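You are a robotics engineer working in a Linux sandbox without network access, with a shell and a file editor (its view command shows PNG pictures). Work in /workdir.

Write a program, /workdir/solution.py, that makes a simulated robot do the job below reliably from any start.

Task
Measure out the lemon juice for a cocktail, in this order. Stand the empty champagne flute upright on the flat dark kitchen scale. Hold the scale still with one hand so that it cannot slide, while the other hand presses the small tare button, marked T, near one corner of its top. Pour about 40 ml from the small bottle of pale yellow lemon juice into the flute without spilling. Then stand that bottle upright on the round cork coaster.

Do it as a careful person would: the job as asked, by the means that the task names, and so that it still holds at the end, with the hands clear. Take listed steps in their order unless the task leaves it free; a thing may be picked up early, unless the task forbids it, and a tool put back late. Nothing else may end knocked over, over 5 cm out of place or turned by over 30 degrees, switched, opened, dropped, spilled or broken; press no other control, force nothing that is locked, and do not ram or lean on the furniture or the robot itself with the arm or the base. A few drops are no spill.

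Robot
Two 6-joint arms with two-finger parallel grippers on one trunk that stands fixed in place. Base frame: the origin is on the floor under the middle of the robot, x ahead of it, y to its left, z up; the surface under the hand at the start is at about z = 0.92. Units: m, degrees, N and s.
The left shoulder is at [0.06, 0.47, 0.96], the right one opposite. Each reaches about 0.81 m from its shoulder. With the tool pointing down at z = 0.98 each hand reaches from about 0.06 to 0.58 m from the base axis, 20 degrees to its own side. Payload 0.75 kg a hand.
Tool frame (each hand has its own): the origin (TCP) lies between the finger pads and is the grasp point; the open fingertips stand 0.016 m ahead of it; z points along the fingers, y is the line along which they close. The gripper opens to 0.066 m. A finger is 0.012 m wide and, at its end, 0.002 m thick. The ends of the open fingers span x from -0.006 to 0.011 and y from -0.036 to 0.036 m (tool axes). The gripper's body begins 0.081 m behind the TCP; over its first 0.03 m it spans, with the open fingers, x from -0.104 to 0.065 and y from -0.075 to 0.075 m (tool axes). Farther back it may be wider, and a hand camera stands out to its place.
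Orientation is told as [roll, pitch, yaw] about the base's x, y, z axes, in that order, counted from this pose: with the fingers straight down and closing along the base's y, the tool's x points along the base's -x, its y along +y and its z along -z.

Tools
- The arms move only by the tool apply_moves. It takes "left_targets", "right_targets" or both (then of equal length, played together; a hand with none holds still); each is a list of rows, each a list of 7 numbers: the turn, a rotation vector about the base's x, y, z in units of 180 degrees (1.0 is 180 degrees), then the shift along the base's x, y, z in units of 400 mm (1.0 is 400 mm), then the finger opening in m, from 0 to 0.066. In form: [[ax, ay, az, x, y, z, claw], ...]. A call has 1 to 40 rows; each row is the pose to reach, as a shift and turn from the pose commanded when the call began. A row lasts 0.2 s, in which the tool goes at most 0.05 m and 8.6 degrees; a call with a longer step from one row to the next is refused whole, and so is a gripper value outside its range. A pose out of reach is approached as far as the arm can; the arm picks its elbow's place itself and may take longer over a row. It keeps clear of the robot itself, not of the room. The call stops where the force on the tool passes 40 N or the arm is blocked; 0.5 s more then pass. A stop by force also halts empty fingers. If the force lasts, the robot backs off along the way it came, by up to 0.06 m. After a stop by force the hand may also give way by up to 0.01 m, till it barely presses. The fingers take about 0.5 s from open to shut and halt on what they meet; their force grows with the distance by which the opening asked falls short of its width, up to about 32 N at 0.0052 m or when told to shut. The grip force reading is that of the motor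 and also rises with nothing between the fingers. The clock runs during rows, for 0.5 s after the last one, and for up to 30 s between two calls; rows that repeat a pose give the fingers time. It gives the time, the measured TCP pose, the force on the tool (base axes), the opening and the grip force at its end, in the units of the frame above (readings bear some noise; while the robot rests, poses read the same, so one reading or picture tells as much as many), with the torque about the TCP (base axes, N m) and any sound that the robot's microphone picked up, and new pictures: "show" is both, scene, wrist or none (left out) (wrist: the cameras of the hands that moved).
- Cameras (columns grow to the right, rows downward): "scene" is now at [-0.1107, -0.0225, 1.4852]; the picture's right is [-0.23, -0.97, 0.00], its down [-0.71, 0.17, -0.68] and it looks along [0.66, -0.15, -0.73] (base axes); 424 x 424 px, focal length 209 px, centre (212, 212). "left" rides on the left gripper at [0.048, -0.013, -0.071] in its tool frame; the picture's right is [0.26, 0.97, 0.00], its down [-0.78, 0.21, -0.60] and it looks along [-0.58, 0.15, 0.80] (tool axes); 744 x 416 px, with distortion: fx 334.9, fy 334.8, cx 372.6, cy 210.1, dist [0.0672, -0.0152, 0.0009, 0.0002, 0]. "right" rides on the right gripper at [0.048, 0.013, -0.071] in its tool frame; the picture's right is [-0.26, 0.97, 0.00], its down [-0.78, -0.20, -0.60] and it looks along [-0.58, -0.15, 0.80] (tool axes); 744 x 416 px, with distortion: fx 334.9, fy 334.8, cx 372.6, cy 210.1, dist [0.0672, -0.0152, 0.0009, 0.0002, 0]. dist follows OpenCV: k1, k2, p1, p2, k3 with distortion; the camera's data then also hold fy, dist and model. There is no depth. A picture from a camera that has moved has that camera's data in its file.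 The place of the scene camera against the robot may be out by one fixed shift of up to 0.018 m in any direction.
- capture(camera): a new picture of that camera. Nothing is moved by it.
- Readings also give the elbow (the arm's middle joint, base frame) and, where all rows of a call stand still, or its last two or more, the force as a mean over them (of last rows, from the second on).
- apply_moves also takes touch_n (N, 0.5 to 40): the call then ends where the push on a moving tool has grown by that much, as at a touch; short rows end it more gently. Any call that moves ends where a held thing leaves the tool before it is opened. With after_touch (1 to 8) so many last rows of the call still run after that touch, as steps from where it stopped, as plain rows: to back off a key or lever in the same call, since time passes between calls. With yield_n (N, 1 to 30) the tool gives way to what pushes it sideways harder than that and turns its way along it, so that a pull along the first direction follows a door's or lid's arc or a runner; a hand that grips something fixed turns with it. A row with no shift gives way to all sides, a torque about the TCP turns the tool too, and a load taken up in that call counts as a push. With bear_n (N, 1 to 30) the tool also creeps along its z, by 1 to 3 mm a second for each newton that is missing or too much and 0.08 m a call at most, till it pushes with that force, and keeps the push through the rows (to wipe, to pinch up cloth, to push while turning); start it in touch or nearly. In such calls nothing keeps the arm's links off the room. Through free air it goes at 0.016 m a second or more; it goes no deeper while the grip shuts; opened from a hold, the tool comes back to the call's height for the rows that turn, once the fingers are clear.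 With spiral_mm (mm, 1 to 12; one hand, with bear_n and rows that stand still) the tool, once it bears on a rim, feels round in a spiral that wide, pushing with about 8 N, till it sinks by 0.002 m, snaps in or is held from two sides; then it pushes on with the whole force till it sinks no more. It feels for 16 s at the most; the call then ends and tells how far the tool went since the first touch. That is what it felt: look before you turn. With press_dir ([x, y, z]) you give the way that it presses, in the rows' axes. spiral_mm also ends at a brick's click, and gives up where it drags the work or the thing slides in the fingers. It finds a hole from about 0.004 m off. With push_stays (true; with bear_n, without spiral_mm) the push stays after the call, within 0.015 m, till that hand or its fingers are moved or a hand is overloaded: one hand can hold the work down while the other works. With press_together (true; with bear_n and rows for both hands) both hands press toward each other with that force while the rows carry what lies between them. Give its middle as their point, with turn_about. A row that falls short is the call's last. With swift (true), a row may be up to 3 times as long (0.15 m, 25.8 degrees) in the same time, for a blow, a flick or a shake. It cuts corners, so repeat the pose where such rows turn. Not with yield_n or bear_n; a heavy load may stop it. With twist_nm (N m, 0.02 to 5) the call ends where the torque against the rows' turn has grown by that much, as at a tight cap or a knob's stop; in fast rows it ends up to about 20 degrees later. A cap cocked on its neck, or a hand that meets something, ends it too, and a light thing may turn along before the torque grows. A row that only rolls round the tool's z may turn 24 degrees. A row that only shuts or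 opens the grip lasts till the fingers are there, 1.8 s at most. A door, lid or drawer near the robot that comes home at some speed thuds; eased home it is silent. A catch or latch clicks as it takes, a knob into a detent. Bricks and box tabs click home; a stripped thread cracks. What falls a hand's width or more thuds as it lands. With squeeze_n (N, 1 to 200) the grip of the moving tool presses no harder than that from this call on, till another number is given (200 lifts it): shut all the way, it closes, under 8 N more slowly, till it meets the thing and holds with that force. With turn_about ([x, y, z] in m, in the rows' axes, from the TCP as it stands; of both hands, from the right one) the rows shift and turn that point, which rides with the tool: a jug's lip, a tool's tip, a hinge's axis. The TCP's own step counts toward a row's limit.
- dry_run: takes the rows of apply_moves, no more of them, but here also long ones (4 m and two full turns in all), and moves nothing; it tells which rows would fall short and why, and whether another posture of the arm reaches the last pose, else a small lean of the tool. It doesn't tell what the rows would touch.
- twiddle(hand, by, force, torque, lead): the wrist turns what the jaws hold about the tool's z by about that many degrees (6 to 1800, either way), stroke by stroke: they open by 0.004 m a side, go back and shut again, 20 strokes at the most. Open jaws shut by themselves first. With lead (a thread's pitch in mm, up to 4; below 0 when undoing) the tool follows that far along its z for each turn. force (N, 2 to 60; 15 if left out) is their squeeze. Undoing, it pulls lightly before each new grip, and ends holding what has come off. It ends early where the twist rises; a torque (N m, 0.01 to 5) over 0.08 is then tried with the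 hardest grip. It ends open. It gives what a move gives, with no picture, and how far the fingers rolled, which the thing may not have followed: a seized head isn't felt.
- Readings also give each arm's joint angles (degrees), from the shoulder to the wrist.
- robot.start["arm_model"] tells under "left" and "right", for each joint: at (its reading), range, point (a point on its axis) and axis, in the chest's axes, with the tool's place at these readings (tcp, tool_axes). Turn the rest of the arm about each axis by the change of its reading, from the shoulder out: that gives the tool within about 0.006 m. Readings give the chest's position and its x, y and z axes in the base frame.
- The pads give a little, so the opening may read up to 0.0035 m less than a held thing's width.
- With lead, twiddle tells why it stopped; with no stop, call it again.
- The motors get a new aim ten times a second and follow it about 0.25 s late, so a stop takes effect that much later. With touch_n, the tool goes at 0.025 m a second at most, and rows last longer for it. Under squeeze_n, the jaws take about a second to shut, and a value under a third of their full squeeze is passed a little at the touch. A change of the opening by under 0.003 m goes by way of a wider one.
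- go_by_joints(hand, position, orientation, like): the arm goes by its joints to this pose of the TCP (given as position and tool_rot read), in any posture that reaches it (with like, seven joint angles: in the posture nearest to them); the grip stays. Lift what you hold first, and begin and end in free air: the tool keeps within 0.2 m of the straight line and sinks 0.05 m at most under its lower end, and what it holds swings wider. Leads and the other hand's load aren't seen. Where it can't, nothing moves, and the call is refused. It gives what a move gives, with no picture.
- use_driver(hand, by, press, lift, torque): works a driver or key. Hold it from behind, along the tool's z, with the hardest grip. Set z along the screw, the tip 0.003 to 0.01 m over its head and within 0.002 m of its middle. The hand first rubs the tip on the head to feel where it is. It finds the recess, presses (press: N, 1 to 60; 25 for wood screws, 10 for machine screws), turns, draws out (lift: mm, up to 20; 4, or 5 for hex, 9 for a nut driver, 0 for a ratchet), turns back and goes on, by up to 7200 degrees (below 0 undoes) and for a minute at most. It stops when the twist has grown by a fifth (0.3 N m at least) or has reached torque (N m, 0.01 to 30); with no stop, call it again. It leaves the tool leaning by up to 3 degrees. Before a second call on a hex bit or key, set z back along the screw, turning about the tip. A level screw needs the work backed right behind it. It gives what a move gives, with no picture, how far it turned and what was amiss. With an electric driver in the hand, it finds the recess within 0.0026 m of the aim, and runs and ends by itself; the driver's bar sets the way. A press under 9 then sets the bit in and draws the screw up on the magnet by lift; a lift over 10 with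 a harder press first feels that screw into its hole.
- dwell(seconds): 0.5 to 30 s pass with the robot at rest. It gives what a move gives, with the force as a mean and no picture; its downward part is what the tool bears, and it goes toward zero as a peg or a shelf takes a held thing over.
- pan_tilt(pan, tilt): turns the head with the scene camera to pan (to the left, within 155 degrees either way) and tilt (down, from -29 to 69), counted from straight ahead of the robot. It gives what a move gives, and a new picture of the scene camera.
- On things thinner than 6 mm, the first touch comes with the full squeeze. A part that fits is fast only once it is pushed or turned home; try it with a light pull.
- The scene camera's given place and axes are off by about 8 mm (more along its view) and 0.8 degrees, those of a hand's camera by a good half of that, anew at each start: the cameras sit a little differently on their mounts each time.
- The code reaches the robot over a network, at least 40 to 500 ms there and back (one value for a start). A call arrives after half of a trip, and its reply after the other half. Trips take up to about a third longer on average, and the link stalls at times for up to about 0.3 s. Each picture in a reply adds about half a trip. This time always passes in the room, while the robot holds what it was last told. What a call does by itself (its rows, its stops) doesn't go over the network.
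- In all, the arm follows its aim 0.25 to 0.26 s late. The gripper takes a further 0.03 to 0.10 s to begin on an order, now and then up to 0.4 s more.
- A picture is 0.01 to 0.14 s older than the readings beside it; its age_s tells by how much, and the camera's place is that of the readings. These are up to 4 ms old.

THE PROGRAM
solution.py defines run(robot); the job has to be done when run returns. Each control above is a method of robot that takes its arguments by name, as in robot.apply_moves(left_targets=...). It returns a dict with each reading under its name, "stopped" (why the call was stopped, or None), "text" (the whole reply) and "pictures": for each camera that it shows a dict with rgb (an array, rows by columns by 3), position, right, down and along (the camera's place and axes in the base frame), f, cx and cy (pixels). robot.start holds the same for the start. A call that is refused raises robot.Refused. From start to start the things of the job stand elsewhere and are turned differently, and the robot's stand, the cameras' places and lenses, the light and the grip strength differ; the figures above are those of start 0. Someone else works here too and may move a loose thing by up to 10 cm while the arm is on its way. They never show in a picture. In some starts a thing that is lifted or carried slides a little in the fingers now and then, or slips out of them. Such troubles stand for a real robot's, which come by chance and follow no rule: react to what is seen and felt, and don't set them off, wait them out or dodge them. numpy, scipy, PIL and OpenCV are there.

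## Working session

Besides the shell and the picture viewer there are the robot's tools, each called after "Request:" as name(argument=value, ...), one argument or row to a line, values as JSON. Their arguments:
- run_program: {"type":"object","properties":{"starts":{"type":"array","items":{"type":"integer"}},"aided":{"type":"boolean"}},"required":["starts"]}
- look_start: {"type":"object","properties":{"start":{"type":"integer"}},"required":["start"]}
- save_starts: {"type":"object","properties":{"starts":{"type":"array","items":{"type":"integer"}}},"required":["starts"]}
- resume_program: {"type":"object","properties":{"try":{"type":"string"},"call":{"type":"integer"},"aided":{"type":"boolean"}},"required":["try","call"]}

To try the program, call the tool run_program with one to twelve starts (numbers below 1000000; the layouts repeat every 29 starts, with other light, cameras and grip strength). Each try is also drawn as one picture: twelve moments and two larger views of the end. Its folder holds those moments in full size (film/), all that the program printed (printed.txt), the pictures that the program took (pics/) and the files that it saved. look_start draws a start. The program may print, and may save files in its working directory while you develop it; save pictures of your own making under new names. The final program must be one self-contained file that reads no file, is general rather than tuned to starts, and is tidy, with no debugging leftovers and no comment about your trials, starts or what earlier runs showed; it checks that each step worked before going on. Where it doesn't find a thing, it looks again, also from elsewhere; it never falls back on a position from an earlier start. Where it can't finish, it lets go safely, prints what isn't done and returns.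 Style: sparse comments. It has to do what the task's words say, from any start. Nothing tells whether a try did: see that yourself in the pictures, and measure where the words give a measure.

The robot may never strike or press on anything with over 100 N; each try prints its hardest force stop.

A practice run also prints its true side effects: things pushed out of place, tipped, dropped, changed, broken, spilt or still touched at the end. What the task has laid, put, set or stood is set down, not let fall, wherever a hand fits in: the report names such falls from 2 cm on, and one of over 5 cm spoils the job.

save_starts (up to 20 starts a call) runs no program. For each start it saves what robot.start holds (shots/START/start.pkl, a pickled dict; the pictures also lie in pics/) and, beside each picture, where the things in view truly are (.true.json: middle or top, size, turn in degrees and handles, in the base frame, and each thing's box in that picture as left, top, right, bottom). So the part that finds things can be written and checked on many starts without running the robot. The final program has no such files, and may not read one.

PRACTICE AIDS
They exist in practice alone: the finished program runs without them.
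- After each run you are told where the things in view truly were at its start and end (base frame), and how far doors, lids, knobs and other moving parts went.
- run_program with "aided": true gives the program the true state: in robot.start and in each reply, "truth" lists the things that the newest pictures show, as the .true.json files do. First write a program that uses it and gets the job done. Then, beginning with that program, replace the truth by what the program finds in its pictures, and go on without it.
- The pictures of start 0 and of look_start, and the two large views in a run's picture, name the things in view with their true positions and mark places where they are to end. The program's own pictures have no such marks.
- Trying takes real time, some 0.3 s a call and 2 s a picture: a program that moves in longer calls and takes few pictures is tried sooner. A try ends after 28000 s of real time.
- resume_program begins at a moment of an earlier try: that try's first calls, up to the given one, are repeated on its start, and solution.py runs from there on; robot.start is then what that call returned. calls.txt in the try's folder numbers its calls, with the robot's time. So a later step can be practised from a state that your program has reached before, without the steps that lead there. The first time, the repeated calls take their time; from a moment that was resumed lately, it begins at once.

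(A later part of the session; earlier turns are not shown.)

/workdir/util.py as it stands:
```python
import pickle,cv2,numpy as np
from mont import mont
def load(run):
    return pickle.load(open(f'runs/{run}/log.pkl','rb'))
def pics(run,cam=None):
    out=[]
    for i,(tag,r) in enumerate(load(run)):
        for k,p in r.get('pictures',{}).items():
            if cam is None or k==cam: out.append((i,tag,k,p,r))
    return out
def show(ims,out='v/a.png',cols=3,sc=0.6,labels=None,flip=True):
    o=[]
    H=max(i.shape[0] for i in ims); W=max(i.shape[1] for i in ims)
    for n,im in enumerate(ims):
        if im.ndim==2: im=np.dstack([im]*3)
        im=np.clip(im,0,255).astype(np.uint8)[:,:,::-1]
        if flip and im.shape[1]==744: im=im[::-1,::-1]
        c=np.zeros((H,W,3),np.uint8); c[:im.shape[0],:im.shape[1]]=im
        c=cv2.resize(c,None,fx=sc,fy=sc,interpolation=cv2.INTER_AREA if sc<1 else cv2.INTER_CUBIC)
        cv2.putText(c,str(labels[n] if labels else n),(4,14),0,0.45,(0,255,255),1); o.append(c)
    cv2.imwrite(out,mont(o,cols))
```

```bash
cd /workdir && cat src/a_geom.py src/b_vision.py
```

```text
"""Stands a flute on a kitchen scale, tares it, pours 40 ml of lemon juice and parks the bottle."""
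from functools import cached_property
from itertools import product

import cv2
import numpy as np
from scipy.optimize import least_squares
from scipy.spatial.transform import Rotation

TABLE = 0.92
SCALE_TOP = TABLE + 0.018
UP = np.array([0.0, 0.0, 1.0])
DEG = np.pi / 180
OPEN = 0.066


class Trouble(Exception):
    """A step that could not be done."""


# ---------------------------------------------------------------- geometry

def unit(v):
    return v / (np.linalg.norm(v, axis=-1, keepdims=True) + 1e-12)


def turn(vector):
    return Rotation.from_rotvec(vector).as_matrix()


def turn_of(matrix):
    return Rotation.from_matrix(matrix).as_rotvec()


def about(axis, angle):
    """Rotation matrices about coordinate axis 0, 1 or 2."""
    angle = np.asarray(angle, float)
    i, j = (axis + 1) % 3, (axis + 2) % 3
    out = np.zeros(angle.shape + (3, 3))
    out[..., axis, axis] = 1
    out[..., i, i] = out[..., j, j] = np.cos(angle)
    out[..., j, i] = np.sin(angle)
    out[..., i, j] = -np.sin(angle)
    return out


def apply(matrix, vector):
    return np.einsum('...ij,...j->...i', matrix, vector)


def wrap(angle):
    return (angle + np.pi) % (2 * np.pi) - np.pi


def azimuth(v):
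    return np.arctan2(v[..., 1], v[..., 0])


def level(angle):
    return np.stack([np.cos(angle), np.sin(angle), 0 * angle], -1)


def gap(a, b):
    """Horizontal distance."""
    return np.linalg.norm(np.asarray(a)[..., :2] - np.asarray(b)[..., :2], axis=-1)


def lattice(*axes):
    return np.stack(np.meshgrid(*axes, indexing='ij'), -1).reshape(-1, len(axes))


def span(half, step):
    count = int(round(half / step))
    return np.arange(-count, count + 1) * step


TOOL_AHEAD = about(1, np.pi / 2)
TOOL_DOWN = about(1, np.pi)


def attitude(heading, dip, roll=0.0):
    """Tool axes for fingers that point along heading, dipped below the horizontal."""
    return about(2, heading) @ about(1, dip) @ about(0, roll) @ TOOL_AHEAD


def blend(keys, count):
    """Poses (position, axes) from each key pose to the next, the first one included."""
    yield keys[0]
    for (position, axes), (goal, goal_axes) in zip(keys, keys[1:]):
        twist = turn_of(goal_axes @ np.swapaxes(axes, -1, -2))
        for share in np.arange(1, count + 1) / count:
            yield position + share * (goal - position), turn(share * twist) @ axes


def short_of(value, wish):
    """A cost that rises from nothing at the wish to one at zero."""
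    return np.maximum(1 - value / wish, 0) ** 2


def rounded_box(centre, size, radius, step):
    """Points and tangents round a flat rectangle, counter-clockwise."""
    points, tangents = [], []
    for side in range(4):
        out, along = level(side * np.pi / 2), level((side + 1) * np.pi / 2)
        depth, half = size[side % 2] / 2, size[1 - side % 2] / 2 - radius
        for s in span(half - step / 2, step):
            points.append(out * depth + along * s)
            tangents.append(along)
        for a in np.arange(step / radius / 2, np.pi / 2, step / radius):
            points.append(out * (depth - radius + radius * np.cos(a)) + along * (half + radius * np.sin(a)))
            tangents.append(along * np.cos(a) - out * np.sin(a))
    return np.array(points) + centre, np.array(tangents)


class Kinematics:
    """A shoulder, an elbow and a spherical wrist, sized from the robot's own arm model."""
    JOINTS = [0, 1, 3, 4, 5, 6]

    def __init__(self, start, side):
        model = start['arm_model'][side]
        point, axis = np.array(model['point']), np.array(model['axis'])
        upper, fore, hand = point[3] - point[1], point[5] - point[3], model['tcp'] - point[5]
        self.shoulder = point[1] + start['chest position']
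        self.upper, self.fore, self.hand = np.linalg.norm([upper, fore, hand], axis=1)
        self.sign = np.sign([axis[0, 2], 1, 1, axis[4] @ fore, 1, axis[6] @ hand])
        self.home = self.angles(model['at'])
        self.kink = np.arctan2(upper @ level(self.home[0]), upper[2]) - self.home[1]
        self.limits = np.sort(np.radians(model['range'])[self.JOINTS] * self.sign[:, None]).T

    def angles(self, reading):
        return np.radians(reading)[self.JOINTS] * self.sign

    def elbow(self, q):
        lean = q[..., 1] + self.kink
        return self.shoulder + self.upper * (np.sin(lean)[..., None] * level(q[..., 0]) + np.cos(lean)[..., None] * UP)

    def wrist(self, position, axes):
        return position - self.hand * axes[..., 2] - self.shoulder

    def forward(self, q):
        fore = about(2, q[..., 0]) @ about(1, q[..., 1] + q[..., 2] - np.pi / 2)
        hand = fore @ about(0, q[..., 3]) @ about(1, q[..., 4]) @ about(0, q[..., 5])
        return self.elbow(q) + self.fore * fore[..., 0] + self.hand * hand[..., 0], hand @ TOOL_AHEAD

    def inverse(self, position, axes, near=None):
        """Joint angles, and how far they are inside the limits (negative: out of reach)."""
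        wrist = self.wrist(position, axes)
        reach = np.linalg.norm(wrist, axis=-1)
        slope = np.arcsin(wrist[..., 2] / reach)
        at_shoulder = np.arccos(np.clip((self.upper ** 2 + reach ** 2 - self.fore ** 2) / (2 * self.upper * reach), -1, 1))
        at_wrist = np.arccos(np.clip((self.fore ** 2 + reach ** 2 - self.upper ** 2) / (2 * self.fore * reach), -1, 1))
        swing, lift, droop = azimuth(wrist), np.pi / 2 - slope - at_shoulder - self.kink, at_wrist - slope
        m = np.swapaxes(about(2, swing) @ about(1, droop), -1, -2) @ axes @ TOOL_AHEAD.T
        q = np.stack([swing, lift, droop + np.pi / 2 - lift, np.arctan2(m[..., 1, 0], -m[..., 2, 0]),
                      np.arccos(np.clip(m[..., 0, 0], -1, 1)), np.arctan2(m[..., 0, 1], m[..., 0, 2])], -1)
        flipped = q.copy()
        flipped[..., 3:] = wrap(q[..., 3:] * [1, -1, 1] + [np.pi, 0, np.pi])
        roll = 0 if near is None else near[..., 3]
        q = np.where((abs(flipped[..., 3] - roll) < abs(q[..., 3] - roll))[..., None], flipped, q)
        margin = np.minimum(q - self.limits[0], self.limits[1] - q).min(-1)
        return q, np.minimum(margin, (self.upper + self.fore - reach) * 15)


# ---------------------------------------------------------------- pictures

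def sample(image, pixels):
    """Bilinear lookup; zero outside the picture."""
    flat = np.clip(pixels, -9, 9999).reshape(-1, 2).astype(np.float32)
    padded = np.vstack([flat, np.zeros((-len(flat) % 1024, 2), np.float32)]).reshape(-1, 1024, 2)
    out = cv2.remap(image, padded, None, cv2.INTER_LINEAR, borderMode=cv2.BORDER_CONSTANT)
    return out.reshape((-1,) + image.shape[2:])[:len(flat)].reshape(pixels.shape[:-1] + image.shape[2:])


def blur(image, sigma):
    return cv2.GaussianBlur(image, (0, 0), sigma)


def slopes(image):
    return np.dstack([cv2.Sobel(image, cv2.CV_32F, 1, 0), cv2.Sobel(image, cv2.CV_32F, 0, 1)]) / 8


def doubled(v, floor=1e-6):
    """A direction with its angle doubled, so that both senses agree; weak vectors fade out."""
    x, y = v[..., 0], v[..., 1]
    return np.stack([x * x - y * y, 2 * x * y], -1) / (x * x + y * y + floor ** 2)[..., None]


def across(v):
    return unit(v[..., ::-1] * [1, -1])


class View:
    """A picture, with the camera's axes (columns) and place in the base frame."""

    def __init__(self, picture):
        self.rgb = picture['rgb']
        self.focal = np.array([picture['f'], picture.get('fy', picture['f'])])
        self.centre = np.array([picture['cx'], picture['cy']])
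        self.lens = np.array(picture.get('dist', np.zeros(5)), float)
        self.axes = Rotation.from_matrix(np.array([picture[k] for k in ('right', 'down', 'along')]).T).as_matrix()
        self.place = np.array(picture['position'], float)
        self.clear = np.ones(self.rgb.shape[:2], np.float32)

    @cached_property
    def grey(self):
        return self.rgb.astype(np.float32).mean(2)

    @cached_property
    def gradient(self):
        return slopes(blur(np.log(self.grey + 15), 0.8))

    @cached_property
    def lines(self):
        """Direction of thin, sharp lines, as glass shows them."""
        light = np.log(self.grey + 25)
        return doubled(slopes(blur(light, 0.6) - blur(light, 2.5)), 0.025).astype(np.float32)

    @cached_property
    def pale(self):
        """How much a pixel looks like lit juice or cork, 0 to 1."""
        red, green, blue = np.moveaxis(self.rgb.astype(np.float32), 2, 0)
        bright = np.minimum(red, green)
        warm = np.clip((bright - blue) / 20, 0, 1)
        return np.maximum(np.clip((bright - 70) / 50, 0, 1) * warm, 0.85 * np.clip((bright - 190) / 40, 0, 1))

    def pixels(self, local):
        k1, k2, p1, p2 = self.lens[:4]
        depth = np.maximum(local[..., 2], 1e-4)
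        x, y = local[..., 0] / depth, local[..., 1] / depth
        r2 = np.minimum(x * x + y * y, 2.5)
        gain = 1 + k1 * r2 + k2 * r2 * r2
        return np.stack([x * gain + 2 * p1 * x * y + p2 * (r2 + 2 * x * x),
                         y * gain + 2 * p2 * x * y + p1 * (r2 + 2 * y * y)], -1) * self.focal + self.centre

    def project(self, points):
        return self.pixels((points - self.place) @ self.axes)

    def sees(self, points):
        return sample(self.clear, self.project(points)) > 0.99


def snap(project, x, points, tangents, respond, spread, reaches):
    """Moves the pose x until the model's edges lie on the picture's.

    Returns the pose, each point's support from 0 to 1, and the information that the edges gave.
    """
    for reach in reaches:
        at = project(x, points)
        normal = across(project(x, points + 1e-4 * tangents) - at)
        offsets = span(reach, 0.25)
        strength = respond(at[:, None] + offsets[:, None] * normal[:, None], normal[:, None])
        best = (strength * np.exp(-0.5 * (offsets / reach) ** 2)).argmax(1)
        target = at + offsets[best, None] * normal
        trust = np.clip(strength[np.arange(len(best)), best], 0, 1)
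        for _ in range(4):
            miss, *moved = [((project(x + step, points) - target) * normal).sum(1)
                            for step in np.vstack([0 * x, 1e-5 * np.eye(len(x))])]
            jacobian = (np.array(moved) - miss) / 1e-5
            weighted = jacobian * trust / (1 + (4 * miss / reach) ** 2)
            information = weighted @ jacobian.T
            x = x - np.linalg.solve(information + np.diag(spread ** -2.0), weighted @ miss + x / spread ** 2)
    return x, trust * (abs(miss) < 1), information


# ---------------------------------------------------------------- the fingers

# Corners of one shut finger in the tool frame, and the straight edges between them.
FINGER = np.array([[8.1, 0, 17.2], [-1.8, 0, 17.0], [-23.5, 5.8, -43.5], [18.5, 6.1, -38.5], [1.8, 1.7, -0.5],
                   [-14.4, 6.1, -46.5], [10.1, 6.5, -44.5], [8.0, 1.8, 17.2], [19.3, 25.8, -38.5]]) / 1000
FINGER_EDGES = [(0, 1), (1, 2), (0, 3), (4, 5), (4, 6), (7, 8)]


def finger_corners(width):
    return [(FINGER + [0, width / 2, 0]) * [1, side, 1] for side in (-1, 1)]


def fit_mount(views, axes, place):
    """Turn and shift of a hand camera on its mount, from the open fingers' edges in several pictures."""
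    edges = [(corners[a], corners[b], 6 if b == 1 else 18) for corners in finger_corners(OPEN) for a, b in FINGER_EDGES]
    points = np.vstack([a + np.linspace(0.12, 0.9, n)[:, None] * (b - a) for a, b, n in edges])
    tangents = np.vstack([[unit(b - a)] * n for a, b, n in edges])
    lasting = np.mean([doubled(v.gradient, 0.02) for v in views], 0).astype(np.float32)
    contrast = np.median([np.linalg.norm(v.gradient, axis=2) for v in views], 0).astype(np.float32)
    pixels = views[0].pixels
    shifts = lattice(*[span(0.018, 0.0012)] * 3)
    normal = doubled(across(pixels((points + 1e-4 * tangents - place) @ axes) - pixels((points - place) @ axes)))[::3]
    found = sample(blur(lasting, 3), pixels((points[::3] - place - shifts[:, None]) @ axes))
    x = np.r_[0, 0, 0, shifts[(found * normal).sum((1, 2)).argmax()]]

    def respond(at, normal):
        return sample(contrast, at) / 0.03 * np.clip((sample(lasting, at) * doubled(normal)).sum(-1), 0, 1)

    x, support, information = snap(lambda x, p: pixels((p - place - x[3:]) @ turn(x[:3]) @ axes), x, points, tangents,
                                   respond, np.array([0.004] * 3 + [0.01] * 3), (8, 6, 4, 3, 2))
    return x, information * (support.mean() > 0.3)


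def finger_mask(view, axes, place, width):
    mask = np.ones(view.rgb.shape[:2], np.uint8)
    for corners in finger_corners(width):
        inner, far, tip, outer = view.pixels((corners[[1, 2, 7, 8]] - place) @ axes)
        wedge = [inner, tip, outer, tip + 8 * (outer - tip), inner + 8 * (far - inner), far]
        cv2.fillPoly(mask, [np.round(wedge).astype(np.int32)], 0)
    return cv2.erode(mask, np.ones((11, 11), np.uint8)).astype(np.float32)


# ---------------------------------------------------------------- the scale

# The scale's own frame: on its top, x to the reader's right, y away from the reader.
DISPLAY, DISPLAY_SIZE = np.array([0, -0.0855, 0]), (0.061, 0.0248)
BUTTON = np.array([0.055, -0.086, 0.002])
HOLD_SPOT = np.array([-0.058, -0.088, 0])
PAN = np.array([0, 0.018, 0])
SCALE_SIZE = (0.169, 0.219)


class Scale:
    def __init__(self, origin, axes, quality=0.0, information=None):
        self.origin, self.axes, self.quality, self.information = origin, axes, quality, information
        self.yaw = azimuth(axes[:, 0])

    def at(self, local):
        return self.origin + local @ self.axes.T

    def covers(self, points, margin=0.0):
        return (abs((points - self.origin) @ self.axes)[..., :2] < np.array(SCALE_SIZE) / 2 + margin).all(-1)

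    def corners(self, centre, size):
        return self.at(centre + lattice([-0.5, 0.5], [-0.5, 0.5], [0]) * [*size, 0])

    def flat(self):
        return Scale(np.r_[self.origin[:2], SCALE_TOP], about(2, self.yaw), self.quality)


def scale_edges(step, badge=False):
    """Points and tangents of the top's outline and of its bright patches, and which are the latter."""
    parts = [rounded_box(0, SCALE_SIZE, 0.018, step), rounded_box(DISPLAY, DISPLAY_SIZE, 0.0005, step / 2)]
    if badge:
        parts.append(rounded_box([0, 0.0915, 0], (0.044, 0.01), 0.002, step))
    points, tangents = (np.vstack(column) for column in zip(*parts))
    return points, tangents, np.arange(len(points)) >= len(parts[0][0])


def search_scale(view, centre, half, yaws, keep=3, step=0.003):
    """The best matches of the scale's top in the picture, laid flat onto the counter."""
    reach = int(0.145 / step)
    xs, ys = (centre[i] + span(half[i] + reach * step, step) for i in (0, 1))
    at = view.project(np.dstack([*np.meshgrid(xs, ys), np.full((len(ys), len(xs)), SCALE_TOP)]))
    seen = cv2.erode(sample(view.clear, at), np.ones((5, 5))) > 0.99
    g = slopes(blur(sample(np.log(blur(view.grey, 0.6) + 15), at), 0.7)) * seen[..., None]
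    features = np.dstack([g / np.sqrt((g * g).sum(2, keepdims=True) + 0.12 ** 2), doubled(g, 0.04)]).astype(np.float32)
    points, tangents, bright = scale_edges(step, badge=True)
    matches = []
    for yaw in yaws:
        axes = about(2, yaw)
        outward = across((tangents @ axes.T)[:, :2])
        cells = np.round((points @ axes.T)[:, :2] / step).astype(int) + reach
        pattern = np.zeros((2 * reach + 1, 2 * reach + 1, 4), np.float32)
        np.add.at(pattern, (cells[:, 1], cells[:, 0]), np.c_[-0.7 * outward * bright[:, None], doubled(outward) * ~bright[:, None]])
        score = cv2.matchTemplate(features, blur(pattern, 0.8), cv2.TM_CCORR) / len(points)
        row, column = np.unravel_index(score.argmax(), score.shape)
        matches.append(Scale(np.array([xs[column + reach], ys[row + reach], SCALE_TOP]), axes, float(score.max())))
    return sorted(matches, key=lambda match: -match.quality)[:keep]


def fit_scale(view, guess, loose=False):
    """The scale's pose from its edges; loose while the camera's own pose is still uncertain."""
    points, tangents, bright = scale_edges(0.004)
    spread = np.array([0.06, 0.06, 0.1, 0.03, 0.03, 0.015] if loose else [0.003, 0.003, 0.1, 0.03, 0.03, 0.001])

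    def respond(at, normal):
        g = sample(view.gradient, at)
        rise = (g * normal).sum(-1)
        strength = np.where(bright[:, None], rise, abs(rise)) - abs((g * across(normal)).sum(-1))
        return strength / 0.06 * (sample(view.clear, at).min(1, keepdims=True) > 0.99)

    x, support, information = snap(lambda x, p: view.project(guess.at(p @ turn(x[:3]).T + x[3:])), np.zeros(6),
                                   points, tangents, respond, spread, (7, 5, 3, 2, 2))
    quality = 0.6 * support[~bright].mean() + 0.4 * support[bright].mean()
    return Scale(guess.at(x[3:]), guess.axes @ turn(x[:3]), quality, information)


def find_scale(view, guess, shift, twist, loose=False):
    yaws = guess.yaw + span(twist, 1.5 * DEG)
    guesses = search_scale(view, guess.origin, (shift, shift), yaws) + [guess]
    return max((fit_scale(view, g, loose) for g in guesses), key=lambda scale: scale.quality)


# ---------------------------------------------------------------- round things

class Round:
    """A body of revolution; the profile gives (height, radius) in mm."""

    def __init__(self, profile):
        self.heights, self.radii = np.array(profile, float).T / 1000
        self.height, self.radius = self.heights[-1], self.radii.max()

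    def radius_at(self, height):
        return np.interp(height, self.heights, self.radii)

    def outline(self, eye, count, grow=0.0):
        """Curves seen from eyes (n, 3) in the body's frame: both sides, the rim's far and near arcs, the foot's near arc."""
        h = np.linspace(0.03, 0.98, count) * self.height
        r, lean = self.radius_at(h) + grow, (self.radius_at(h + 0.002) - self.radius_at(h - 0.002)) / 0.004
        toward = azimuth(eye)[:, None]
        graze = np.arccos(np.clip((r - lean * (h - eye[:, 2:])) / gap(eye, [0, 0])[:, None], -0.95, 0.95))
        arc = np.linspace(-1.2, 1.2, max(count // 3, 5))
        sides = [r[:, None] * level(toward + side * graze) + h[:, None] * UP for side in (-1, 1)]
        rims = [(self.radii[-1] + grow) * level(toward + arc + side) + (self.height + grow / 2) * UP for side in (np.pi, 0)]
        return sides + rims + [(self.radii[0] + grow) * level(toward + arc) - grow / 2 * UP]

    def traces(self, view, feet, axes, count, grow=0.0):
        eye = apply(np.swapaxes(axes, -1, -2), view.place - feet)
        into = np.swapaxes(axes, -1, -2) @ view.axes
        return [view.pixels((curve - eye[:, None]) @ into) for curve in self.outline(eye, count, grow)]

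    def line_score(self, view, feet, fine, axes=np.eye(3)):
        """How well the picture's lines follow the outline, and the share of the outline in view."""
        count = 36 if fine else 18
        lines = np.dstack([blur(view.lines, 1.3 if fine else 2.0) * view.clear[..., None], view.clear])
        sums, seen = [], []
        for trace in self.traces(view, feet, axes, count):
            found = sample(lines, trace)
            sums.append(-(found[..., :2] * doubled(np.gradient(trace, axis=1))).sum((1, 2)))
            seen.append(found[..., 2].sum(1))
        sides = 0.5 * (sums[0] + sums[1]) + np.minimum(sums[0], sums[1])
        return (sides + sum(sums[2:])) / (3 * count), sum(seen) / (3 * count)

    def pale_score(self, view, feet, fine):
        """How much paler it is just inside the outline than just outside, and the share of the outline in view."""
        image = np.dstack([view.pale, view.clear])
        scores, seen = [], []
        for margin in (0.001, 0.002, 0.004) if fine else (0.004,):
            traces = (self.traces(view, feet, np.eye(3), 6, grow) for grow in (-margin, margin))
            inside, outside = (sample(image, np.concatenate(t[:3] + t[4:], 1)) for t in traces)
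            seen.append(inside[..., 1] * outside[..., 1])
            scores.append((inside[..., 0] - outside[..., 0]) * seen[-1])
        return np.mean(scores, (0, 2)), np.mean(seen, (0, 2))


FLUTE = Round([(0, 17.5), (7, 21.5), (25, 25.2), (45, 26.3), (80, 25.3), (143, 21.5)])
BOTTLE = Round([(0, 28), (3, 30.2), (64, 30.2), (70, 28.5), (83, 19), (93, 10), (113, 9.8), (115, 13), (118, 13)])
JUICE = Round([(0, 27), (5, 29.3), (59, 29.3)])
JUICE_LEFT = Round([(0, 27), (5, 29.3), (44, 29.3)])
COASTER = Round([(0, 50), (6, 50)])
COUNTER = lattice(np.arange(0.27, 0.82, 0.0035), np.arange(-0.55, 0.55, 0.0035), [TABLE])


class Thing:
    """A round thing: where its foot is, and what the pictures so far say for each place on the counter."""

    def __init__(self, name, body, score, enough):
        self.name, self.body, self.score, self.enough = name, body, score, enough
        self.foot, self.views, self.votes = None, [], np.zeros((2, len(COUNTER)))

    def forget(self):
        self.views, self.votes = [], 0 * self.votes

    def vote(self, view, places):
        shown = view.sees(places + self.body.height / 3 * UP)
        if shown.any():
            self.votes[:, shown] += self.score(view, places[shown], False)

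    def likeliest(self, places, allowed):
        return places[(self.votes[0] / (self.votes[1] + 0.7) - ~allowed).argmax()]

    def match(self, views, near, half):
        """The place near the given one that suits the views best, and each view's score for it."""
        for reach, step, fine in ((half, 0.002, False), (0.004, 0.0005, True)):
            feet = near + lattice(span(reach, step), span(reach, step), [0])
            scores, seen = np.moveaxis([self.score(view, feet, fine) for view in views], 1, 0)
            best = (scores.sum(0) / (seen.sum(0) + 0.3)).argmax()
            near = feet[best]
        return near, scores[:, best] / np.maximum(seen[:, best], 0.5)

    def distance(self, points):
        offset = points - self.foot
        return np.hypot(np.maximum(gap(offset, [0, 0]) - self.body.radius, 0), np.maximum(offset[..., 2] - self.body.height, 0))
```

```bash
cd /workdir && cat src/d_read.py | cut -c1-200; cat src/z_dev.py; cat build.sh; cat dv.py; cat lay.py; ls runs
```

```text
# ---------------------------------------------------------------- the display

# Ink of the display's signs, 0 to f, in 15 rows of 8.
GLYPHS = {
    '0': '026a952018ffec514ec67d927e813cb38e612bd49e612bd49e612bd48e612cd46d824db34cc8bf7117defa2001465200000000000000000000000000',
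    '1': '0027730014cfd4003bcdd400354bd400102bd400002bd400002ad400002ad400002bd411148ef8644befedb524444431000000000000000000000000',
    '2': '0268863129edbb725cb67ba345314cb411017ea20016dd51016de71114de61012cf821117fe988748ddccc9334444431000000000000000000000000',
    '3': '0268863129edca726ca67ba445315bb410139d81003aeb410148aa7312224aa458624bc57ba8afb448bdec5112566300000100000000000000000000',
    '4': '000157410016dc61004cfc61018cbc6204b88b6129937b616c528c62ac99de959bbbdfc733338d8300016a4100013311000000000000000000000000',
    '5': '268888613dfddc814db322104e9221104ecbc9315efddea236523bd5011019e647412ae56ec79fb228dffc4001354200000000000000000000000000',
    '6': '0148863115decb723cd779616d9344217d9897429eecbc849fb56bb68e8129d77c933cd649b9bfa3249ceb4101355200000000000000000000000000',
    '7': '378899846ceeefd545667dc410017e710003cc300018e710103dd300107f910001af610012ce400113bb300102431000000000000000000000000000',
    '8': '0258852129fdbc724fc56bb45d923cc34a969f9126defc512ce77b837f8129d58e712ad57da67ec338cced5012455200000000000000000000000000',
    '9': '0157742029edca515eb57b827e713ab47d723bc45ca69fc54accddc414565ab414524ca23a98ce6127bdd72002353100000000000000000000000000',
    'g': '00000000000000000134323217dd9ab55ee99ee69f824bd6ae6129d6ad6129d69e724be67dc8afe639ddbcd614654ad549857dc34added7114787411',
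}
TEXT_SIZE, TEXT_WIDTH = 0.0216, 0.0514
DIGIT_WIDTH, UNIT_WIDTH = 0.556, 0.889


def normalised(patches):
    return unit(patches - patches.mean(-1, keepdims=True))


def display_cells(view, scale, digits):
    """The ink in each sign's cell, the unit's last, if the number has so many digits; for several small shifts."""
    width = digits * DIGIT_WIDTH + UNIT_WIDTH
    size = min(TEXT_SIZE, TEXT_WIDTH / width)
    middles = np.r_[(np.arange(digits) + 0.5) * DIGIT_WIDTH, width - 0.31] - width / 2
    cell = lattice(np.linspace(0.45, -0.45, 15), np.linspace(-0.25, 0.25, 8), [0])[:, [1, 0, 2]]
    shifts = lattice(span(0.0012, 0.0003), span(0.0009, 0.0003), [0])
    points = DISPLAY + shifts[:, None, None] + size * (middles[:, None, None] * [1, 0, 0] + cell)
    return normalised(-sample(blur(view.grey, 0.5), view.project(scale.at(points))))


def fit_display(view, scale):
    points, tangents = rounded_box(0, DISPLAY_SIZE, 0.0005, 0.002)

    def placed(x):
        axes = scale.axes @ about(2, x[2])
        return Scale(scale.at(DISPLAY + [x[0], x[1], 0]) - axes @ DISPLAY, axes)

    def respond(at, normal):
        return (sample(view.gradient, at) * normal).sum(-1) / 0.06

    return placed(snap(lambda x, p: view.project(placed(x).at(p + DISPLAY)), np.zeros(3), points, tangents, respond,
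                       np.array([0.01, 0.01, 0.05]), (6, 4, 2, 2))[0])


def read_display(view, scale):
    """The grams shown, or None if they are not legible."""
    signs = list(GLYPHS)
    glyphs = normalised(np.array([[int(ink, 16) for ink in GLYPHS[sign]] for sign in signs], float))
    scale, best, grams = fit_display(view, scale), 0.8, None
    for digits in (1, 2, 3, 4):
        likeness = display_cells(view, scale, digits) @ glyphs.T
        likeness = likeness[likeness.max(2).sum(1).argmax()]
        text, worst = ''.join(signs[i] for i in likeness.argmax(1)), likeness.max(1).min()
        if text[:-1].isdigit() and text[-1] == 'g' and worst > best:
            best, grams = worst, int(text[:-1])
    return grams


# ---- development only
import pickle, time, traceback
_LOG = []
_T = [0.0]
def _fmt(x):
    if isinstance(x, (list, tuple)): return '(' + ' '.join(_fmt(v) for v in x) + ')'
    if isinstance(x, np.ndarray): return '[' + ' '.join(_fmt(v) for v in x.ravel()) + ']'
    if isinstance(x, (float, np.floating)): return f'{x:.4f}'.rstrip('0') if abs(x) < 1.5 else f'{x:.1f}'
    return str(x)
def note(*a):
    _LOG.append(('note', _T[0], a))
    with open('notes.txt', 'a') as f: f.write(f'{_T[0]:6.1f} v{sum(e[0] == "view" for e in _LOG) - 1} ' + ' '.join(_fmt(x) for x in a) + '\n')
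class _Proxy:
    def __init__(s, r): s._r = r; s.start = r.start; s.Refused = r.Refused; s.n = 0
    def __getattr__(s, name):
        def call(**kw):
            s.n += 1
            if s.n > 1500: raise SystemExit('too many calls')
            out = getattr(s._r, name)(**kw)
            _T[0] = out.get('t', _T[0])
            _LOG.append(('call', _T[0], (name, {k: v for k, v in kw.items() if 'targets' not in k}, {k: v for k, v in out.items() if k != 'pictures'})))
            if out.get('stopped'): note('STOPPED', out['stopped'])
            for line in out.get('text', '').split('\n'):
                if 'sound' in line.lower() or 'short' in line.lower(): note('TEXT', line[:200])
            return out
        return call
_view0, _over0, _follow0, _run0 = Arm.view, Bar.overview, Arm.follow, run
def _view(self):
    v = _view0(self); _LOG.append(('view', _T[0], (self, v))); return v
def _over(self, *a, **k):
    v = _over0(self, *a, **k); _LOG.append(('view', _T[0], (None, v))); return v
def _follow(self, path, *a, **k):
    _follow0(self, path, *a, **k)
    goal = np.reshape(path, (-1, 6))[-1]
    _LOG.append(('move', _T[0], (self.name, goal, self.q, self.pose[0] - self.kin.forward(goal)[0], self.sag.copy())))
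    if k.get('free', True) and abs(goal - self.q).max() > 3 * DEG: note('OFF', self.name, goal / DEG, (self.q - goal) / DEG)
Arm.view, Bar.overview, Arm.follow = _view, _over, _follow
def run(robot):
    import threading, os, signal
    def bark():
        time.sleep(1800); print('WATCHDOG', flush=True); os._exit(3)
    threading.Thread(target=bark, daemon=True).start()
    open('notes.txt', 'w').close(); _LOG.clear(); t0 = time.time()
    try: _run0(_Proxy(robot))
    except Exception: note(traceback.format_exc()); print(traceback.format_exc()[-600:])
    finally:
        out = []
        for kind, t, x in _LOG:
            if kind == 'view':
                arm, v = x
                if arm: arm.locate(v)
                x = dict(cam=arm.name if arm else 'scene', png=cv2.imencode('.png', v.rgb)[1], focal=v.focal, centre=v.centre, lens=v.lens, axes=v.axes, place=v.place,
                         clear=cv2.imencode('.png', (v.clear > 0).astype(np.uint8))[1], tool=getattr(v, 'tool', None), taken=getattr(v, 'taken', None))
            if kind == 'note': x = tuple(a if isinstance(a, (str, float, int, np.ndarray, np.floating)) else _fmt(a) for a in x)
            out.append((kind, t, x))
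        pickle.dump(out, open('log.pkl', 'wb'))
        print('real s', round(time.time() - t0), 'robot s', round(_T[0]), 'views', sum(e[0] == 'view' for e in out))
#!/bin/bash
cd /workdir; cat src/[a-y]_*.py src/z_dev.py > solution.py; python3 -m py_compile solution.py
import sys,pickle,glob,os,time,json
import numpy as np
for f in sorted(glob.glob('/workdir/src/[a-y]_*.py')): exec(open(f).read())
from util import show
np.set_printoptions(suppress=True,linewidth=200,precision=3)
def note(*a): pass
def rundir(r):
    return r if os.path.isdir(r) else sorted(glob.glob(f'/workdir/runs/*{r}*'))[-1]
def log(r): return pickle.load(open(rundir(r)+'/log.pkl','rb'))
def mk(x,t=0):
    v=View.__new__(View); v.rgb=cv2.imdecode(x['png'],1); v.clear=cv2.imdecode(x['clear'],0).astype(np.float32); v.t=t
    for k in('focal','centre','lens','axes','place','tool','taken','cam'): setattr(v,k,x[k])
    return v
def views(r): return [mk(x,t) for k,t,x in log(r) if k=='view']
def outline(v,body,foot,axes=np.eye(3),im=None,col=(0,255,0)):
    im=v.rgb.copy() if im is None else im
    for tr in body.traces(v,np.array([foot]),axes,18):
        for p in tr[0]: cv2.circle(im,tuple(np.round(np.clip(p,-99,9999)).astype(int).tolist()),1,col,-1)
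    return im
if __name__=='__main__':
    V=views(sys.argv[1]); idx=[]
    for a in sys.argv[2].split(','):
        b=a.split('-'); idx+=range(int(b[0]),min(int(b[-1])+1,len(V)))
    if os.path.exists('v/a.png'): os.remove('v/a.png')
    show([V[i].rgb for i in idx],cols=int(sys.argv[3]) if len(sys.argv)>3 else 4,sc=float(sys.argv[4]) if len(sys.argv)>4 else .5,labels=[f'{i} {V[i].cam} {V[i].t:.0f}' for i in idx])
import json,glob,numpy as np
def things(n):
    T={}
    for f in glob.glob(f'shots/{n}/pics/*.true.json'):
        for x in json.load(open(f))['things']: T[x['name']]=x
    return T
if __name__=='__main__':
  for n in range(29):
    T=things(n)
    def c(k): return np.round(T[k]['centre'][:2],3) if k in T else None
    print(n,'fl',c('champagne flute'),'sc',c('kitchen scale'),T['kitchen scale']['yaw'],'bo',c('lemon juice bottle'),'co',c('coaster'),'st',c('gin stopper'),'ti',c('kitchen timer'),[ (k,c(k)) for k in T if k not in('champagne flute','kitchen scale','kitchen scale pan','lemon juice bottle','coaster','gin stopper','kitchen timer','dial')])
003_start0
004_start12
004_start4
005_start12
005_start4
005_start7
006_start3
006_start8
007_start1
```

```bash
cd /workdir && sed -i 's/time.sleep(1800)/time.sleep(3600)/' src/z_dev.py && ./build.sh
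```

```text
(no output)
```

Request:
run_program(
  starts=[0,2,3,5,10,12],
)

```text
start 0: the program ran to its end; ended at 349 s after 196 calls; force stops 0; side effects: none; picture: runs/008_start0/film.png
truly, at the start (base frame, m): champagne flute middle [0.591, 0.04, 0.991], turned -37.0 degrees; kitchen scale pan top [0.413, -0.096, 0.938], turned -91.0 degrees; kitchen scale middle [0.395, -0.096, 0.929], turned -91.0 degrees; lemon juice bottle middle [0.386, -0.273, 0.979], turned -110.0 degrees; coaster middle [0.659, -0.247, 0.923], turned -121.0 degrees; dial middle [0.585, 0.55, 0.968], turned to 0.0 degrees (shut 0.0, open 355.0); gin stopper middle [0.565, 0.395, 0.932], turned -90.0 degrees; kitchen timer middle [0.585, 0.55, 0.937], turned -90.0 degrees; bar spoon middle [0.545, -0.71, 0.924], turned -88.0 degrees
truly, at the end (base frame, m): champagne flute middle [0.411, -0.097, 1.009], turned -57.0 degrees; kitchen scale pan top [0.413, -0.096, 0.938], turned -91.0 degrees; kitchen scale middle [0.395, -0.096, 0.929], turned -91.0 degrees; lemon juice bottle middle [0.663, -0.243, 0.985], turned -143.0 degrees; coaster middle [0.659, -0.247, 0.923], turned -121.0 degrees; dial middle [0.585, 0.55, 0.968], turned to 0.0 degrees (shut 0.0, open 355.0); gin stopper middle [0.565, 0.395, 0.932], turned -90.0 degrees; kitchen timer middle [0.585, 0.55, 0.937], turned -90.0 degrees; bar spoon middle [0.545, -0.71, 0.924], turned -88.0 degrees
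truly, parts that move: dial turns from 0 (shut) to 355 (open) degrees: 0 at the start, 0 to 0 on the way, 0 at the end; kitchen scale tare button slides from 0 (shut) to 2 (open) mm: -0 at the start, -0 to 2 on the way, -0 at the end
The scale shows 40 g of juice.
real s 772 robot s 349 views 80

start 2: the program ran to its end; ended at 374 s after 218 calls; force stops 0; side effects: lemon bottle is still touched; picture: runs/008_start2/film.png
truly, at the start (base frame, m): champagne flute middle [0.636, 0.281, 0.991], turned -35.0 degrees; kitchen scale pan top [0.568, 0.127, 0.938], turned -90.0 degrees; kitchen scale middle [0.55, 0.127, 0.929], turned -90.0 degrees; lemon juice bottle middle [0.505, -0.067, 0.979], turned 40.0 degrees; coaster middle [0.674, -0.047, 0.923], turned -175.0 degrees; bar spoon middle [0.595, -0.56, 0.924], turned -88.0 degrees; gin stopper middle [0.615, 0.545, 0.932], turned -90.0 degrees; dial middle [0.635, 0.7, 0.968], turned to 0.0 degrees (shut 0.0, open 355.0)
truly, at the end (base frame, m): champagne flute middle [0.549, 0.109, 1.009], turned -54.0 degrees; kitchen scale middle [0.55, 0.127, 0.929], turned -90.0 degrees; lemon juice bottle middle [0.574, 0.008, 1.035], turned 52.0 degrees; jigger middle [0.905, -0.004, 0.958], turned -90.0 degrees; lemon twist middle [0.8, 0.252, 0.934], turned -102.0 degrees; garnish plate middle [0.814, 0.233, 0.926], turned -90.0 degrees; cocktail shaker middle [0.925, 0.077, 1.008], turned -90.0 degrees; lemon twist middle [0.821, 0.254, 0.951], turned -123.0 degrees; lemon twist middle [0.811, 0.266, 0.927], turned -165.0 degrees; lemon twist middle [0.803, 0.279, 0.937], turned -161.0 degrees; gin stopper middle [0.615, 0.545, 0.932], turned -90.0 degrees; ice tongs middle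 [0.762, -0.38, 0.935], turned -2.0 degrees; dial middle [0.635, 0.7, 0.968], turned to 0.0 degrees (shut 0.0, open 355.0)
truly, parts that move: dial turns from 0 (shut) to 355 (open) degrees: 0 at the start, 0 to 0 on the way, 0 at the end; kitchen scale tare button slides from 0 (shut) to 2 (open) mm: -0 at the start, -0 to 2 on the way, -0 at the end
The scale shows 40 g of juice.
not done: the right arm finds no free way
real s 840 robot s 374 views 96

start 3: the program ran to its end; ended at 335 s after 197 calls; force stops 0; side effects: none; picture: runs/008_start3/film.png
truly, at the start (base frame, m): champagne flute middle [0.583, 0.271, 0.991], turned 88.0 degrees; kitchen scale pan top [0.546, 0.005, 0.938], turned -105.0 degrees; kitchen scale middle [0.529, 0.01, 0.929], turned -105.0 degrees; lemon juice bottle middle [0.496, -0.315, 0.979], turned -142.0 degrees; coaster middle [0.674, -0.214, 0.923], turned 123.0 degrees; gin stopper middle [0.615, 0.445, 0.932], turned -90.0 degrees; dial middle [0.635, 0.6, 0.968], turned to 0.0 degrees (shut 0.0, open 355.0); kitchen timer middle [0.635, 0.6, 0.937], turned -90.0 degrees; bar spoon middle [0.595, -0.66, 0.924], turned -88.0 degrees
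truly, at the end (base frame, m): champagne flute middle [0.545, 0.004, 1.009], turned 55.0 degrees; kitchen scale pan top [0.546, 0.005, 0.938], turned -105.0 degrees; kitchen scale middle [0.529, 0.01, 0.929], turned -105.0 degrees; kitchen scale tare button middle [0.431, -0.02, 0.939], slid to -0.0 (shut 0.0, open 0.002); lemon juice bottle middle [0.672, -0.213, 0.985], turned -127.0 degrees; coaster middle [0.674, -0.214, 0.923], turned 123.0 degrees; gin stopper middle [0.615, 0.445, 0.932], turned -90.0 degrees; dial middle [0.635, 0.6, 0.968], turned to 0.0 degrees (shut 0.0, open 355.0); kitchen timer middle [0.635, 0.6, 0.937], turned -90.0 degrees; bar spoon middle [0.595, -0.66, 0.924], turned -88.0 degrees
truly, parts that move: dial turns from 0 (shut) to 355 (open) degrees: 0 at the start, 0 to 0 on the way, 0 at the end; kitchen scale tare button slides from 0 (shut) to 2 (open) mm: -0 at the start, -0 to 2 on the way, -0 at the end
The scale shows 41 g of juice.
real s 766 robot s 335 views 81

start 5: the program ran to its end; ended at 311 s after 180 calls; force stops 0; side effects: lemon bottle tipped; lemon bottle is still touched; picture: runs/008_start5/film.png
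truly, at the start (base frame, m): champagne flute middle [0.529, 0.224, 0.991], turned -99.0 degrees; kitchen scale pan top [0.446, 0.029, 0.938], turned -44.0 degrees; kitchen scale middle [0.434, 0.016, 0.929], turned -44.0 degrees; lemon juice bottle middle [0.463, -0.187, 0.979], turned -11.0 degrees; coaster middle [0.586, -0.269, 0.923], turned 113.0 degrees; gin stopper middle [0.565, 0.495, 0.932], turned -90.0 degrees; bar spoon middle [0.545, -0.61, 0.924], turned -88.0 degrees; dial middle [0.585, 0.65, 0.968], turned to 0.0 degrees (shut 0.0, open 355.0); kitchen timer middle [0.585, 0.65, 0.937], turned -90.0 degrees
truly, at the end (base frame, m): champagne flute middle [0.446, 0.035, 1.009], turned -130.0 degrees; kitchen scale pan top [0.446, 0.029, 0.938], turned -44.0 degrees; kitchen scale middle [0.434, 0.016, 0.929], turned -44.0 degrees; kitchen scale tare button middle [0.414, -0.084, 0.939], slid to -0.0 (shut 0.0, open 0.002); lemon juice bottle middle [0.489, -0.024, 1.093], turned 27.0 degrees; coaster middle [0.586, -0.269, 0.923], turned 113.0 degrees; garnish plate middle [0.685, 0.156, 0.926], turned -90.0 degrees; lemon twist middle [0.674, 0.202, 0.937], turned -161.0 degrees; cocktail shaker middle [0.796, 0.001, 1.008], turned -90.0 degrees; jigger middle [0.776, -0.081, 0.958], turned -90.0 degrees; Ivystill gin bottle middle [0.843, 0.126, 1.036], turned -84.0 degrees
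truly, parts that move: dial turns from 0 (shut) to 355 (open) degrees: 0 at the start, 0 to 0 on the way, 0 at the end; kitchen scale tare button slides from 0 (shut) to 2 (open) mm: -0 at the start, -0 to 2 on the way, -0 at the end
not done: the display could not be read
real s 744 robot s 311 views 78

start 10: the program ran to its end; ended at 338 s after 195 calls; force stops 0; side effects: none; picture: runs/008_start10/film.png
truly, at the start (base frame, m): champagne flute middle [0.593, 0.256, 0.991], turned -135.0 degrees; kitchen scale pan top [0.412, 0.172, 0.938], turned -95.0 degrees; kitchen scale middle [0.394, 0.174, 0.929], turned -95.0 degrees; lemon juice bottle middle [0.48, -0.171, 0.979], turned 116.0 degrees; coaster middle [0.631, 0.035, 0.923], turned 19.0 degrees; bar spoon middle [0.545, -0.51, 0.924], turned -88.0 degrees; gin stopper middle [0.565, 0.595, 0.932], turned -90.0 degrees; dial middle [0.585, 0.75, 0.968], turned to 0.0 degrees (shut 0.0, open 355.0)
truly, at the end (base frame, m): champagne flute middle [0.407, 0.172, 1.009], turned -171.0 degrees; kitchen scale pan top [0.412, 0.172, 0.938], turned -95.0 degrees; kitchen scale middle [0.394, 0.174, 0.929], turned -95.0 degrees; lemon juice bottle middle [0.636, 0.029, 0.985], turned 125.0 degrees; coaster middle [0.631, 0.035, 0.923], turned 19.0 degrees; bar spoon middle [0.545, -0.51, 0.924], turned -88.0 degrees; gin stopper middle [0.565, 0.595, 0.932], turned -90.0 degrees; dial middle [0.585, 0.75, 0.968], turned to 0.0 degrees (shut 0.0, open 355.0)
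truly, parts that move: dial turns from 0 (shut) to 355 (open) degrees: 0 at the start, 0 to 0 on the way, 0 at the end; kitchen scale tare button slides from 0 (shut) to 2 (open) mm: -0 at the start, -0 to 2 on the way, -0 at the end
The scale shows 40 g of juice.
real s 740 robot s 338 views 80

start 12: the program ran to its end; ended at 281 s after 173 calls; force stops 0; side effects: lemon bottle tipped; lemon bottle is still touched; picture: runs/008_start12/film.png
truly, at the start (base frame, m): champagne flute middle [0.638, 0.266, 0.991], turned -5.0 degrees; kitchen scale pan top [0.519, 0.05, 0.938], turned -90.0 degrees; kitchen scale middle [0.501, 0.05, 0.929], turned -90.0 degrees; lemon juice bottle middle [0.439, -0.093, 0.979], turned 24.0 degrees; coaster middle [0.654, -0.21, 0.923], turned 138.0 degrees; gin stopper middle [0.665, 0.495, 0.932], turned -90.0 degrees
truly, at the end (base frame, m): champagne flute middle [0.519, 0.052, 1.009], turned -38.0 degrees; kitchen scale pan top [0.519, 0.051, 0.938], turned -90.0 degrees; kitchen scale middle [0.501, 0.051, 0.929], turned -90.0 degrees; kitchen scale tare button middle [0.415, -0.005, 0.939], slid to -0.0 (shut 0.0, open 0.002); lemon juice bottle middle [0.55, -0.007, 1.118], turned 29.0 degrees; coaster middle [0.654, -0.21, 0.923], turned 138.0 degrees; lemon twist middle [0.726, 0.155, 0.935], turned -84.0 degrees; lemon twist middle [0.738, 0.155, 0.927], turned -90.0 degrees; lemon twist middle [0.762, 0.152, 0.936], turned -79.0 degrees; lemon twist middle [0.751, 0.175, 0.934], turned -102.0 degrees; garnish plate middle [0.765, 0.156, 0.926], turned -90.0 degrees; lemon twist middle [0.772, 0.177, 0.951], turned -123.0 degrees; lemon twist middle [0.754, 0.202, 0.937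], turned -161.0 degrees; lemon twist middle [0.762, 0.189, 0.927], turned -165.0 degrees; cocktail shaker middle [0.876, 0.001, 1.008], turned -90.0 degrees; Ivystill gin bottle middle [0.923, 0.126, 1.036], turned -84.0 degrees
truly, parts that move: kitchen scale tare button slides from 0 (shut) to 2 (open) mm: -0 at the start, -0 to 2 on the way, -0 at the end; dial turns from 0 (shut) to 355 (open) degrees: 0 at the start, 0 to 0 on the way, 0 at the end
not done: the display could not be read
real s 664 robot s 281 views 74
```

```bash
cd /workdir && cut -c1-190 runs/008_start0/notes.txt
```

```text
   1.3 v0 guess [0.393 -0.117 0.938] -92.0 0.5722
  62.5 v14 survey [0.3955 -0.1023 0.938] -91.4 [2.8 2.0 2.2 5.0 2.5 2.7 1.4085 1.8 1.0448 1.0778 2.3 1.7 1.7 1.267] (0.7742 0.8986 0.8015 0.919 0.9488 0.8585 0.8094 0.8462 0.959 0.8709 0.920
  78.7 v15 seek bottle [0.382 -0.2785 0.92] [0.5657]
  82.1 v16 seek bottle [0.382 -0.279 0.92] [0.5616 0.6403]
  88.8 v17 seek coaster [0.658 -0.256 0.92] [0.7725]
  93.0 v18 seek coaster [0.659 -0.2555 0.92] [0.7615 0.5372]
 109.8 v21 seek flute [0.593 0.0315 0.92] [0.4909]
 113.6 v22 seek flute [0.5925 0.031 0.92] [0.4837 0.4707]
 116.2 v23 track flute [0.591 0.0325 0.92] [-0.0015 0.0015 0.] 0.4559 rival 0.4559 0.
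 116.2 v23 grasp flute 0. 45.0
 118.7 v24 track flute [0.5995 0.0275 0.92] [0.0075 -0.004 0.] 0.4195 rival 0.4195 0.
 121.3 v25 track flute [0.5945 0.03 0.92] [0.003 -0.002 0.] 0.5853 rival 0.5853 0.
 130.5 v25 grip 0.0489 [0.0003 0.0008 0.1002]
 130.5 v26 carry 0. 0.02 0.
 135.9 v27 scale [0.3953 -0.1033 0.9391] [-0.0003 -0.001 0.0011] -91.5 0.7818
 135.9 v27 grams 0
 135.9 v27 carry 0. 0.02 0.
 144.2 v29 scale [0.3962 -0.103 0.941] [0.0009 0.0003 0.003] -91.7 0.6665
 147.5 v29 set [0.415 -0.105 0.939] 0.938 0.0489
 160.9 v31 scale [0.3959 -0.1022 0.9381] [-0.0003 0.0008 0.0001] -91.4 0.6956
 160.9 v31 grams 115
 160.9 v31 track flute [0.422 -0.108 0.938] [0.007 -0.003 0.] 0.5299 rival 0.5299 0.
 160.9 v31 hover left -15.0 60.0
 164.3 v32 near 0.6544 [-0.0008 -0.0011 0.] 115
 177.3 v32 press [0.0004 -0.0005 0.0008]
 181.8 v34 scale [0.3954 -0.1029 0.9385] [-0.0005 -0.0007 0.0005] -91.6 0.6789
 181.8 v34 grams 115
 181.8 v34 hover right -7.5 50.0
 183.9 v35 near 0.4377 [0.0006 0.0015 0.] None
 195.5 v35 press [0.0012 0.001 -0.0006]
 210.4 v37 scale [0.395 -0.1026 0.9384] [-0.0004 0.0003 0.0004] -91.7 0.7064
 210.4 v37 grams 0
 210.4 v37 track flute [0.4115 -0.1035 0.938] [-0.0105 0.0045 0.] 0.3768 rival 0.3768 0.
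 215.4 v38 track coaster [0.6585 -0.2555 0.92] [-0.0005 0. 0.] 0.8105 rival 0.8105 0.
 219.7 v39 track bottle [0.384 -0.2805 0.92] [0.002 -0.0015 0.] 0.6532 rival 0.6532 0.
 219.7 v39 grasp bottle 32.0 6.0
 223.4 v40 track bottle [0.3835 -0.279 0.92] [0.001 -0.0005 0.] 0.7068 rival 0.7068 0.
 226.3 v41 track bottle [0.385 -0.2785 0.92] [0.0015 0.0015 0.] 0.6967 rival 0.6967 0.
 237.8 v41 grip 0.0198 [-0.0017 -0.0044 0.1036]
 237.8 v42 pour 30.0 -1.
 244.3 v43 scale [0.3946 -0.1023 0.9377] [-0.0004 0.0002 -0.0003] -91.4 0.7466
 244.3 v43 grams 0
 244.3 v43 track flute [0.414 -0.1075 0.938] [0.002 -0.004 0.] 0.3872 rival 0.3872 0.
 258.7 v46 weigh 0 69.9 [0.0004 0. 0.0005] 0.0198
 260.3 v47 weigh 0 71.8 [0.0007 -0.0003 -0.0004] 0.0198
 261.6 v48 weigh 0 73.0 [-0.0009 0.0001 -0.0007] 0.0198
 262.8 v49 weigh 0 74.1 [0.0003 0.0004 0.0012] 0.0198
 264.1 v50 weigh 0 76.1 [-0.0002 0.0005 -0.0014] 0.0198
 265.4 v51 weigh 0 77.5 [0.0005 -0.0002 0.0005] 0.0198
 267.0 v53 weigh 7 79.1 [-0.0008 0.0011 0.0002] 0.0198
 268.5 v54 weigh 12 79.2 [-0.0009 0.0012 0.0002] 0.0198
 270.1 v55 weigh 15 79.2 [-0.0008 0.0014 0.0002] 0.0198
 271.3 v56 weigh 16 79.2 [-0.0007 0.0014 0.0002] 0.0198
 272.6 v57 weigh 18 80.7 [-0.0002 0.0003 -0.0002] 0.0198
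 274.1 v59 weigh 22 81.9 [-0.0003 0.0004 -0.0005] 0.0198
 275.7 v60 weigh 26 81.9 [-0.0003 0.0005 -0.0003] 0.0198
 277.2 v61 weigh 28 81.9 [-0.0001 0.0005 -0.0001] 0.0198
 278.4 v62 weigh 30 82.4 [0.0007 -0.0008 -0.0001] 0.0197
 279.9 v63 weigh 32 82.5 [0.0008 -0.0009 -0.0001] 0.0197
 281.8 v65 weigh 34 82.5 [0.0008 -0.0008 -0.0002] 0.0197
 283.3 v66 weigh 35 82.5 [0.0009 -0.0008 -0.0002] 0.0197
 284.5 v67 weigh 36 82.6 [0.0001 -0.0002 -0.0008] 0.0197
 286.1 v68 weigh 36 82.7 [-0.0001 -0.0002 -0.0011] 0.0197
 287.3 v69 weigh 37 83.2 [0.0007 -0.0002 -0.0008] 0.0197
 289.2 v71 weigh 38 83.2 [0.0006 -0.0003 -0.0008] 0.0197
 290.7 v72 weigh 39 83.2 [0.0004 -0.0003 -0.0007] 0.0197
 292.4 v73 weigh 40 83.2 [0.0003 -0.0003 -0.0006] 0.0197
 294.1 v74 weigh 40 69.8 [-0.0001 0.0015 -0.0022] 0.0197
 296.6 v75 weigh 40 69.7 [-0.0006 0.0015 -0.0024] 0.0197
 305.3 v76 track coaster [0.6575 -0.2595 0.92] [-0.001 -0.004 0.] 0.67 rival 0.67 0.
 310.6 v76 carry 10.0 0.02 0.1
 327.5 v76 set [0.6579 -0.2554 0.9282] 0.926 0.0197
 340.2 v78 track bottle [0.6679 -0.2529 0.926] [0.01 0.0025 0.] 0.2695 rival 0.301 0.0382
 340.2 v78 track coaster [0.6585 -0.2555 0.92] [0.002 0.001 0.] 0.7252 rival 0.7252 0.
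 344.6 v79 scale [0.395 -0.1026 0.9389] [0.0004 -0.0003 0.0009] -91.8 0.7011
 344.6 v79 grams 40
```

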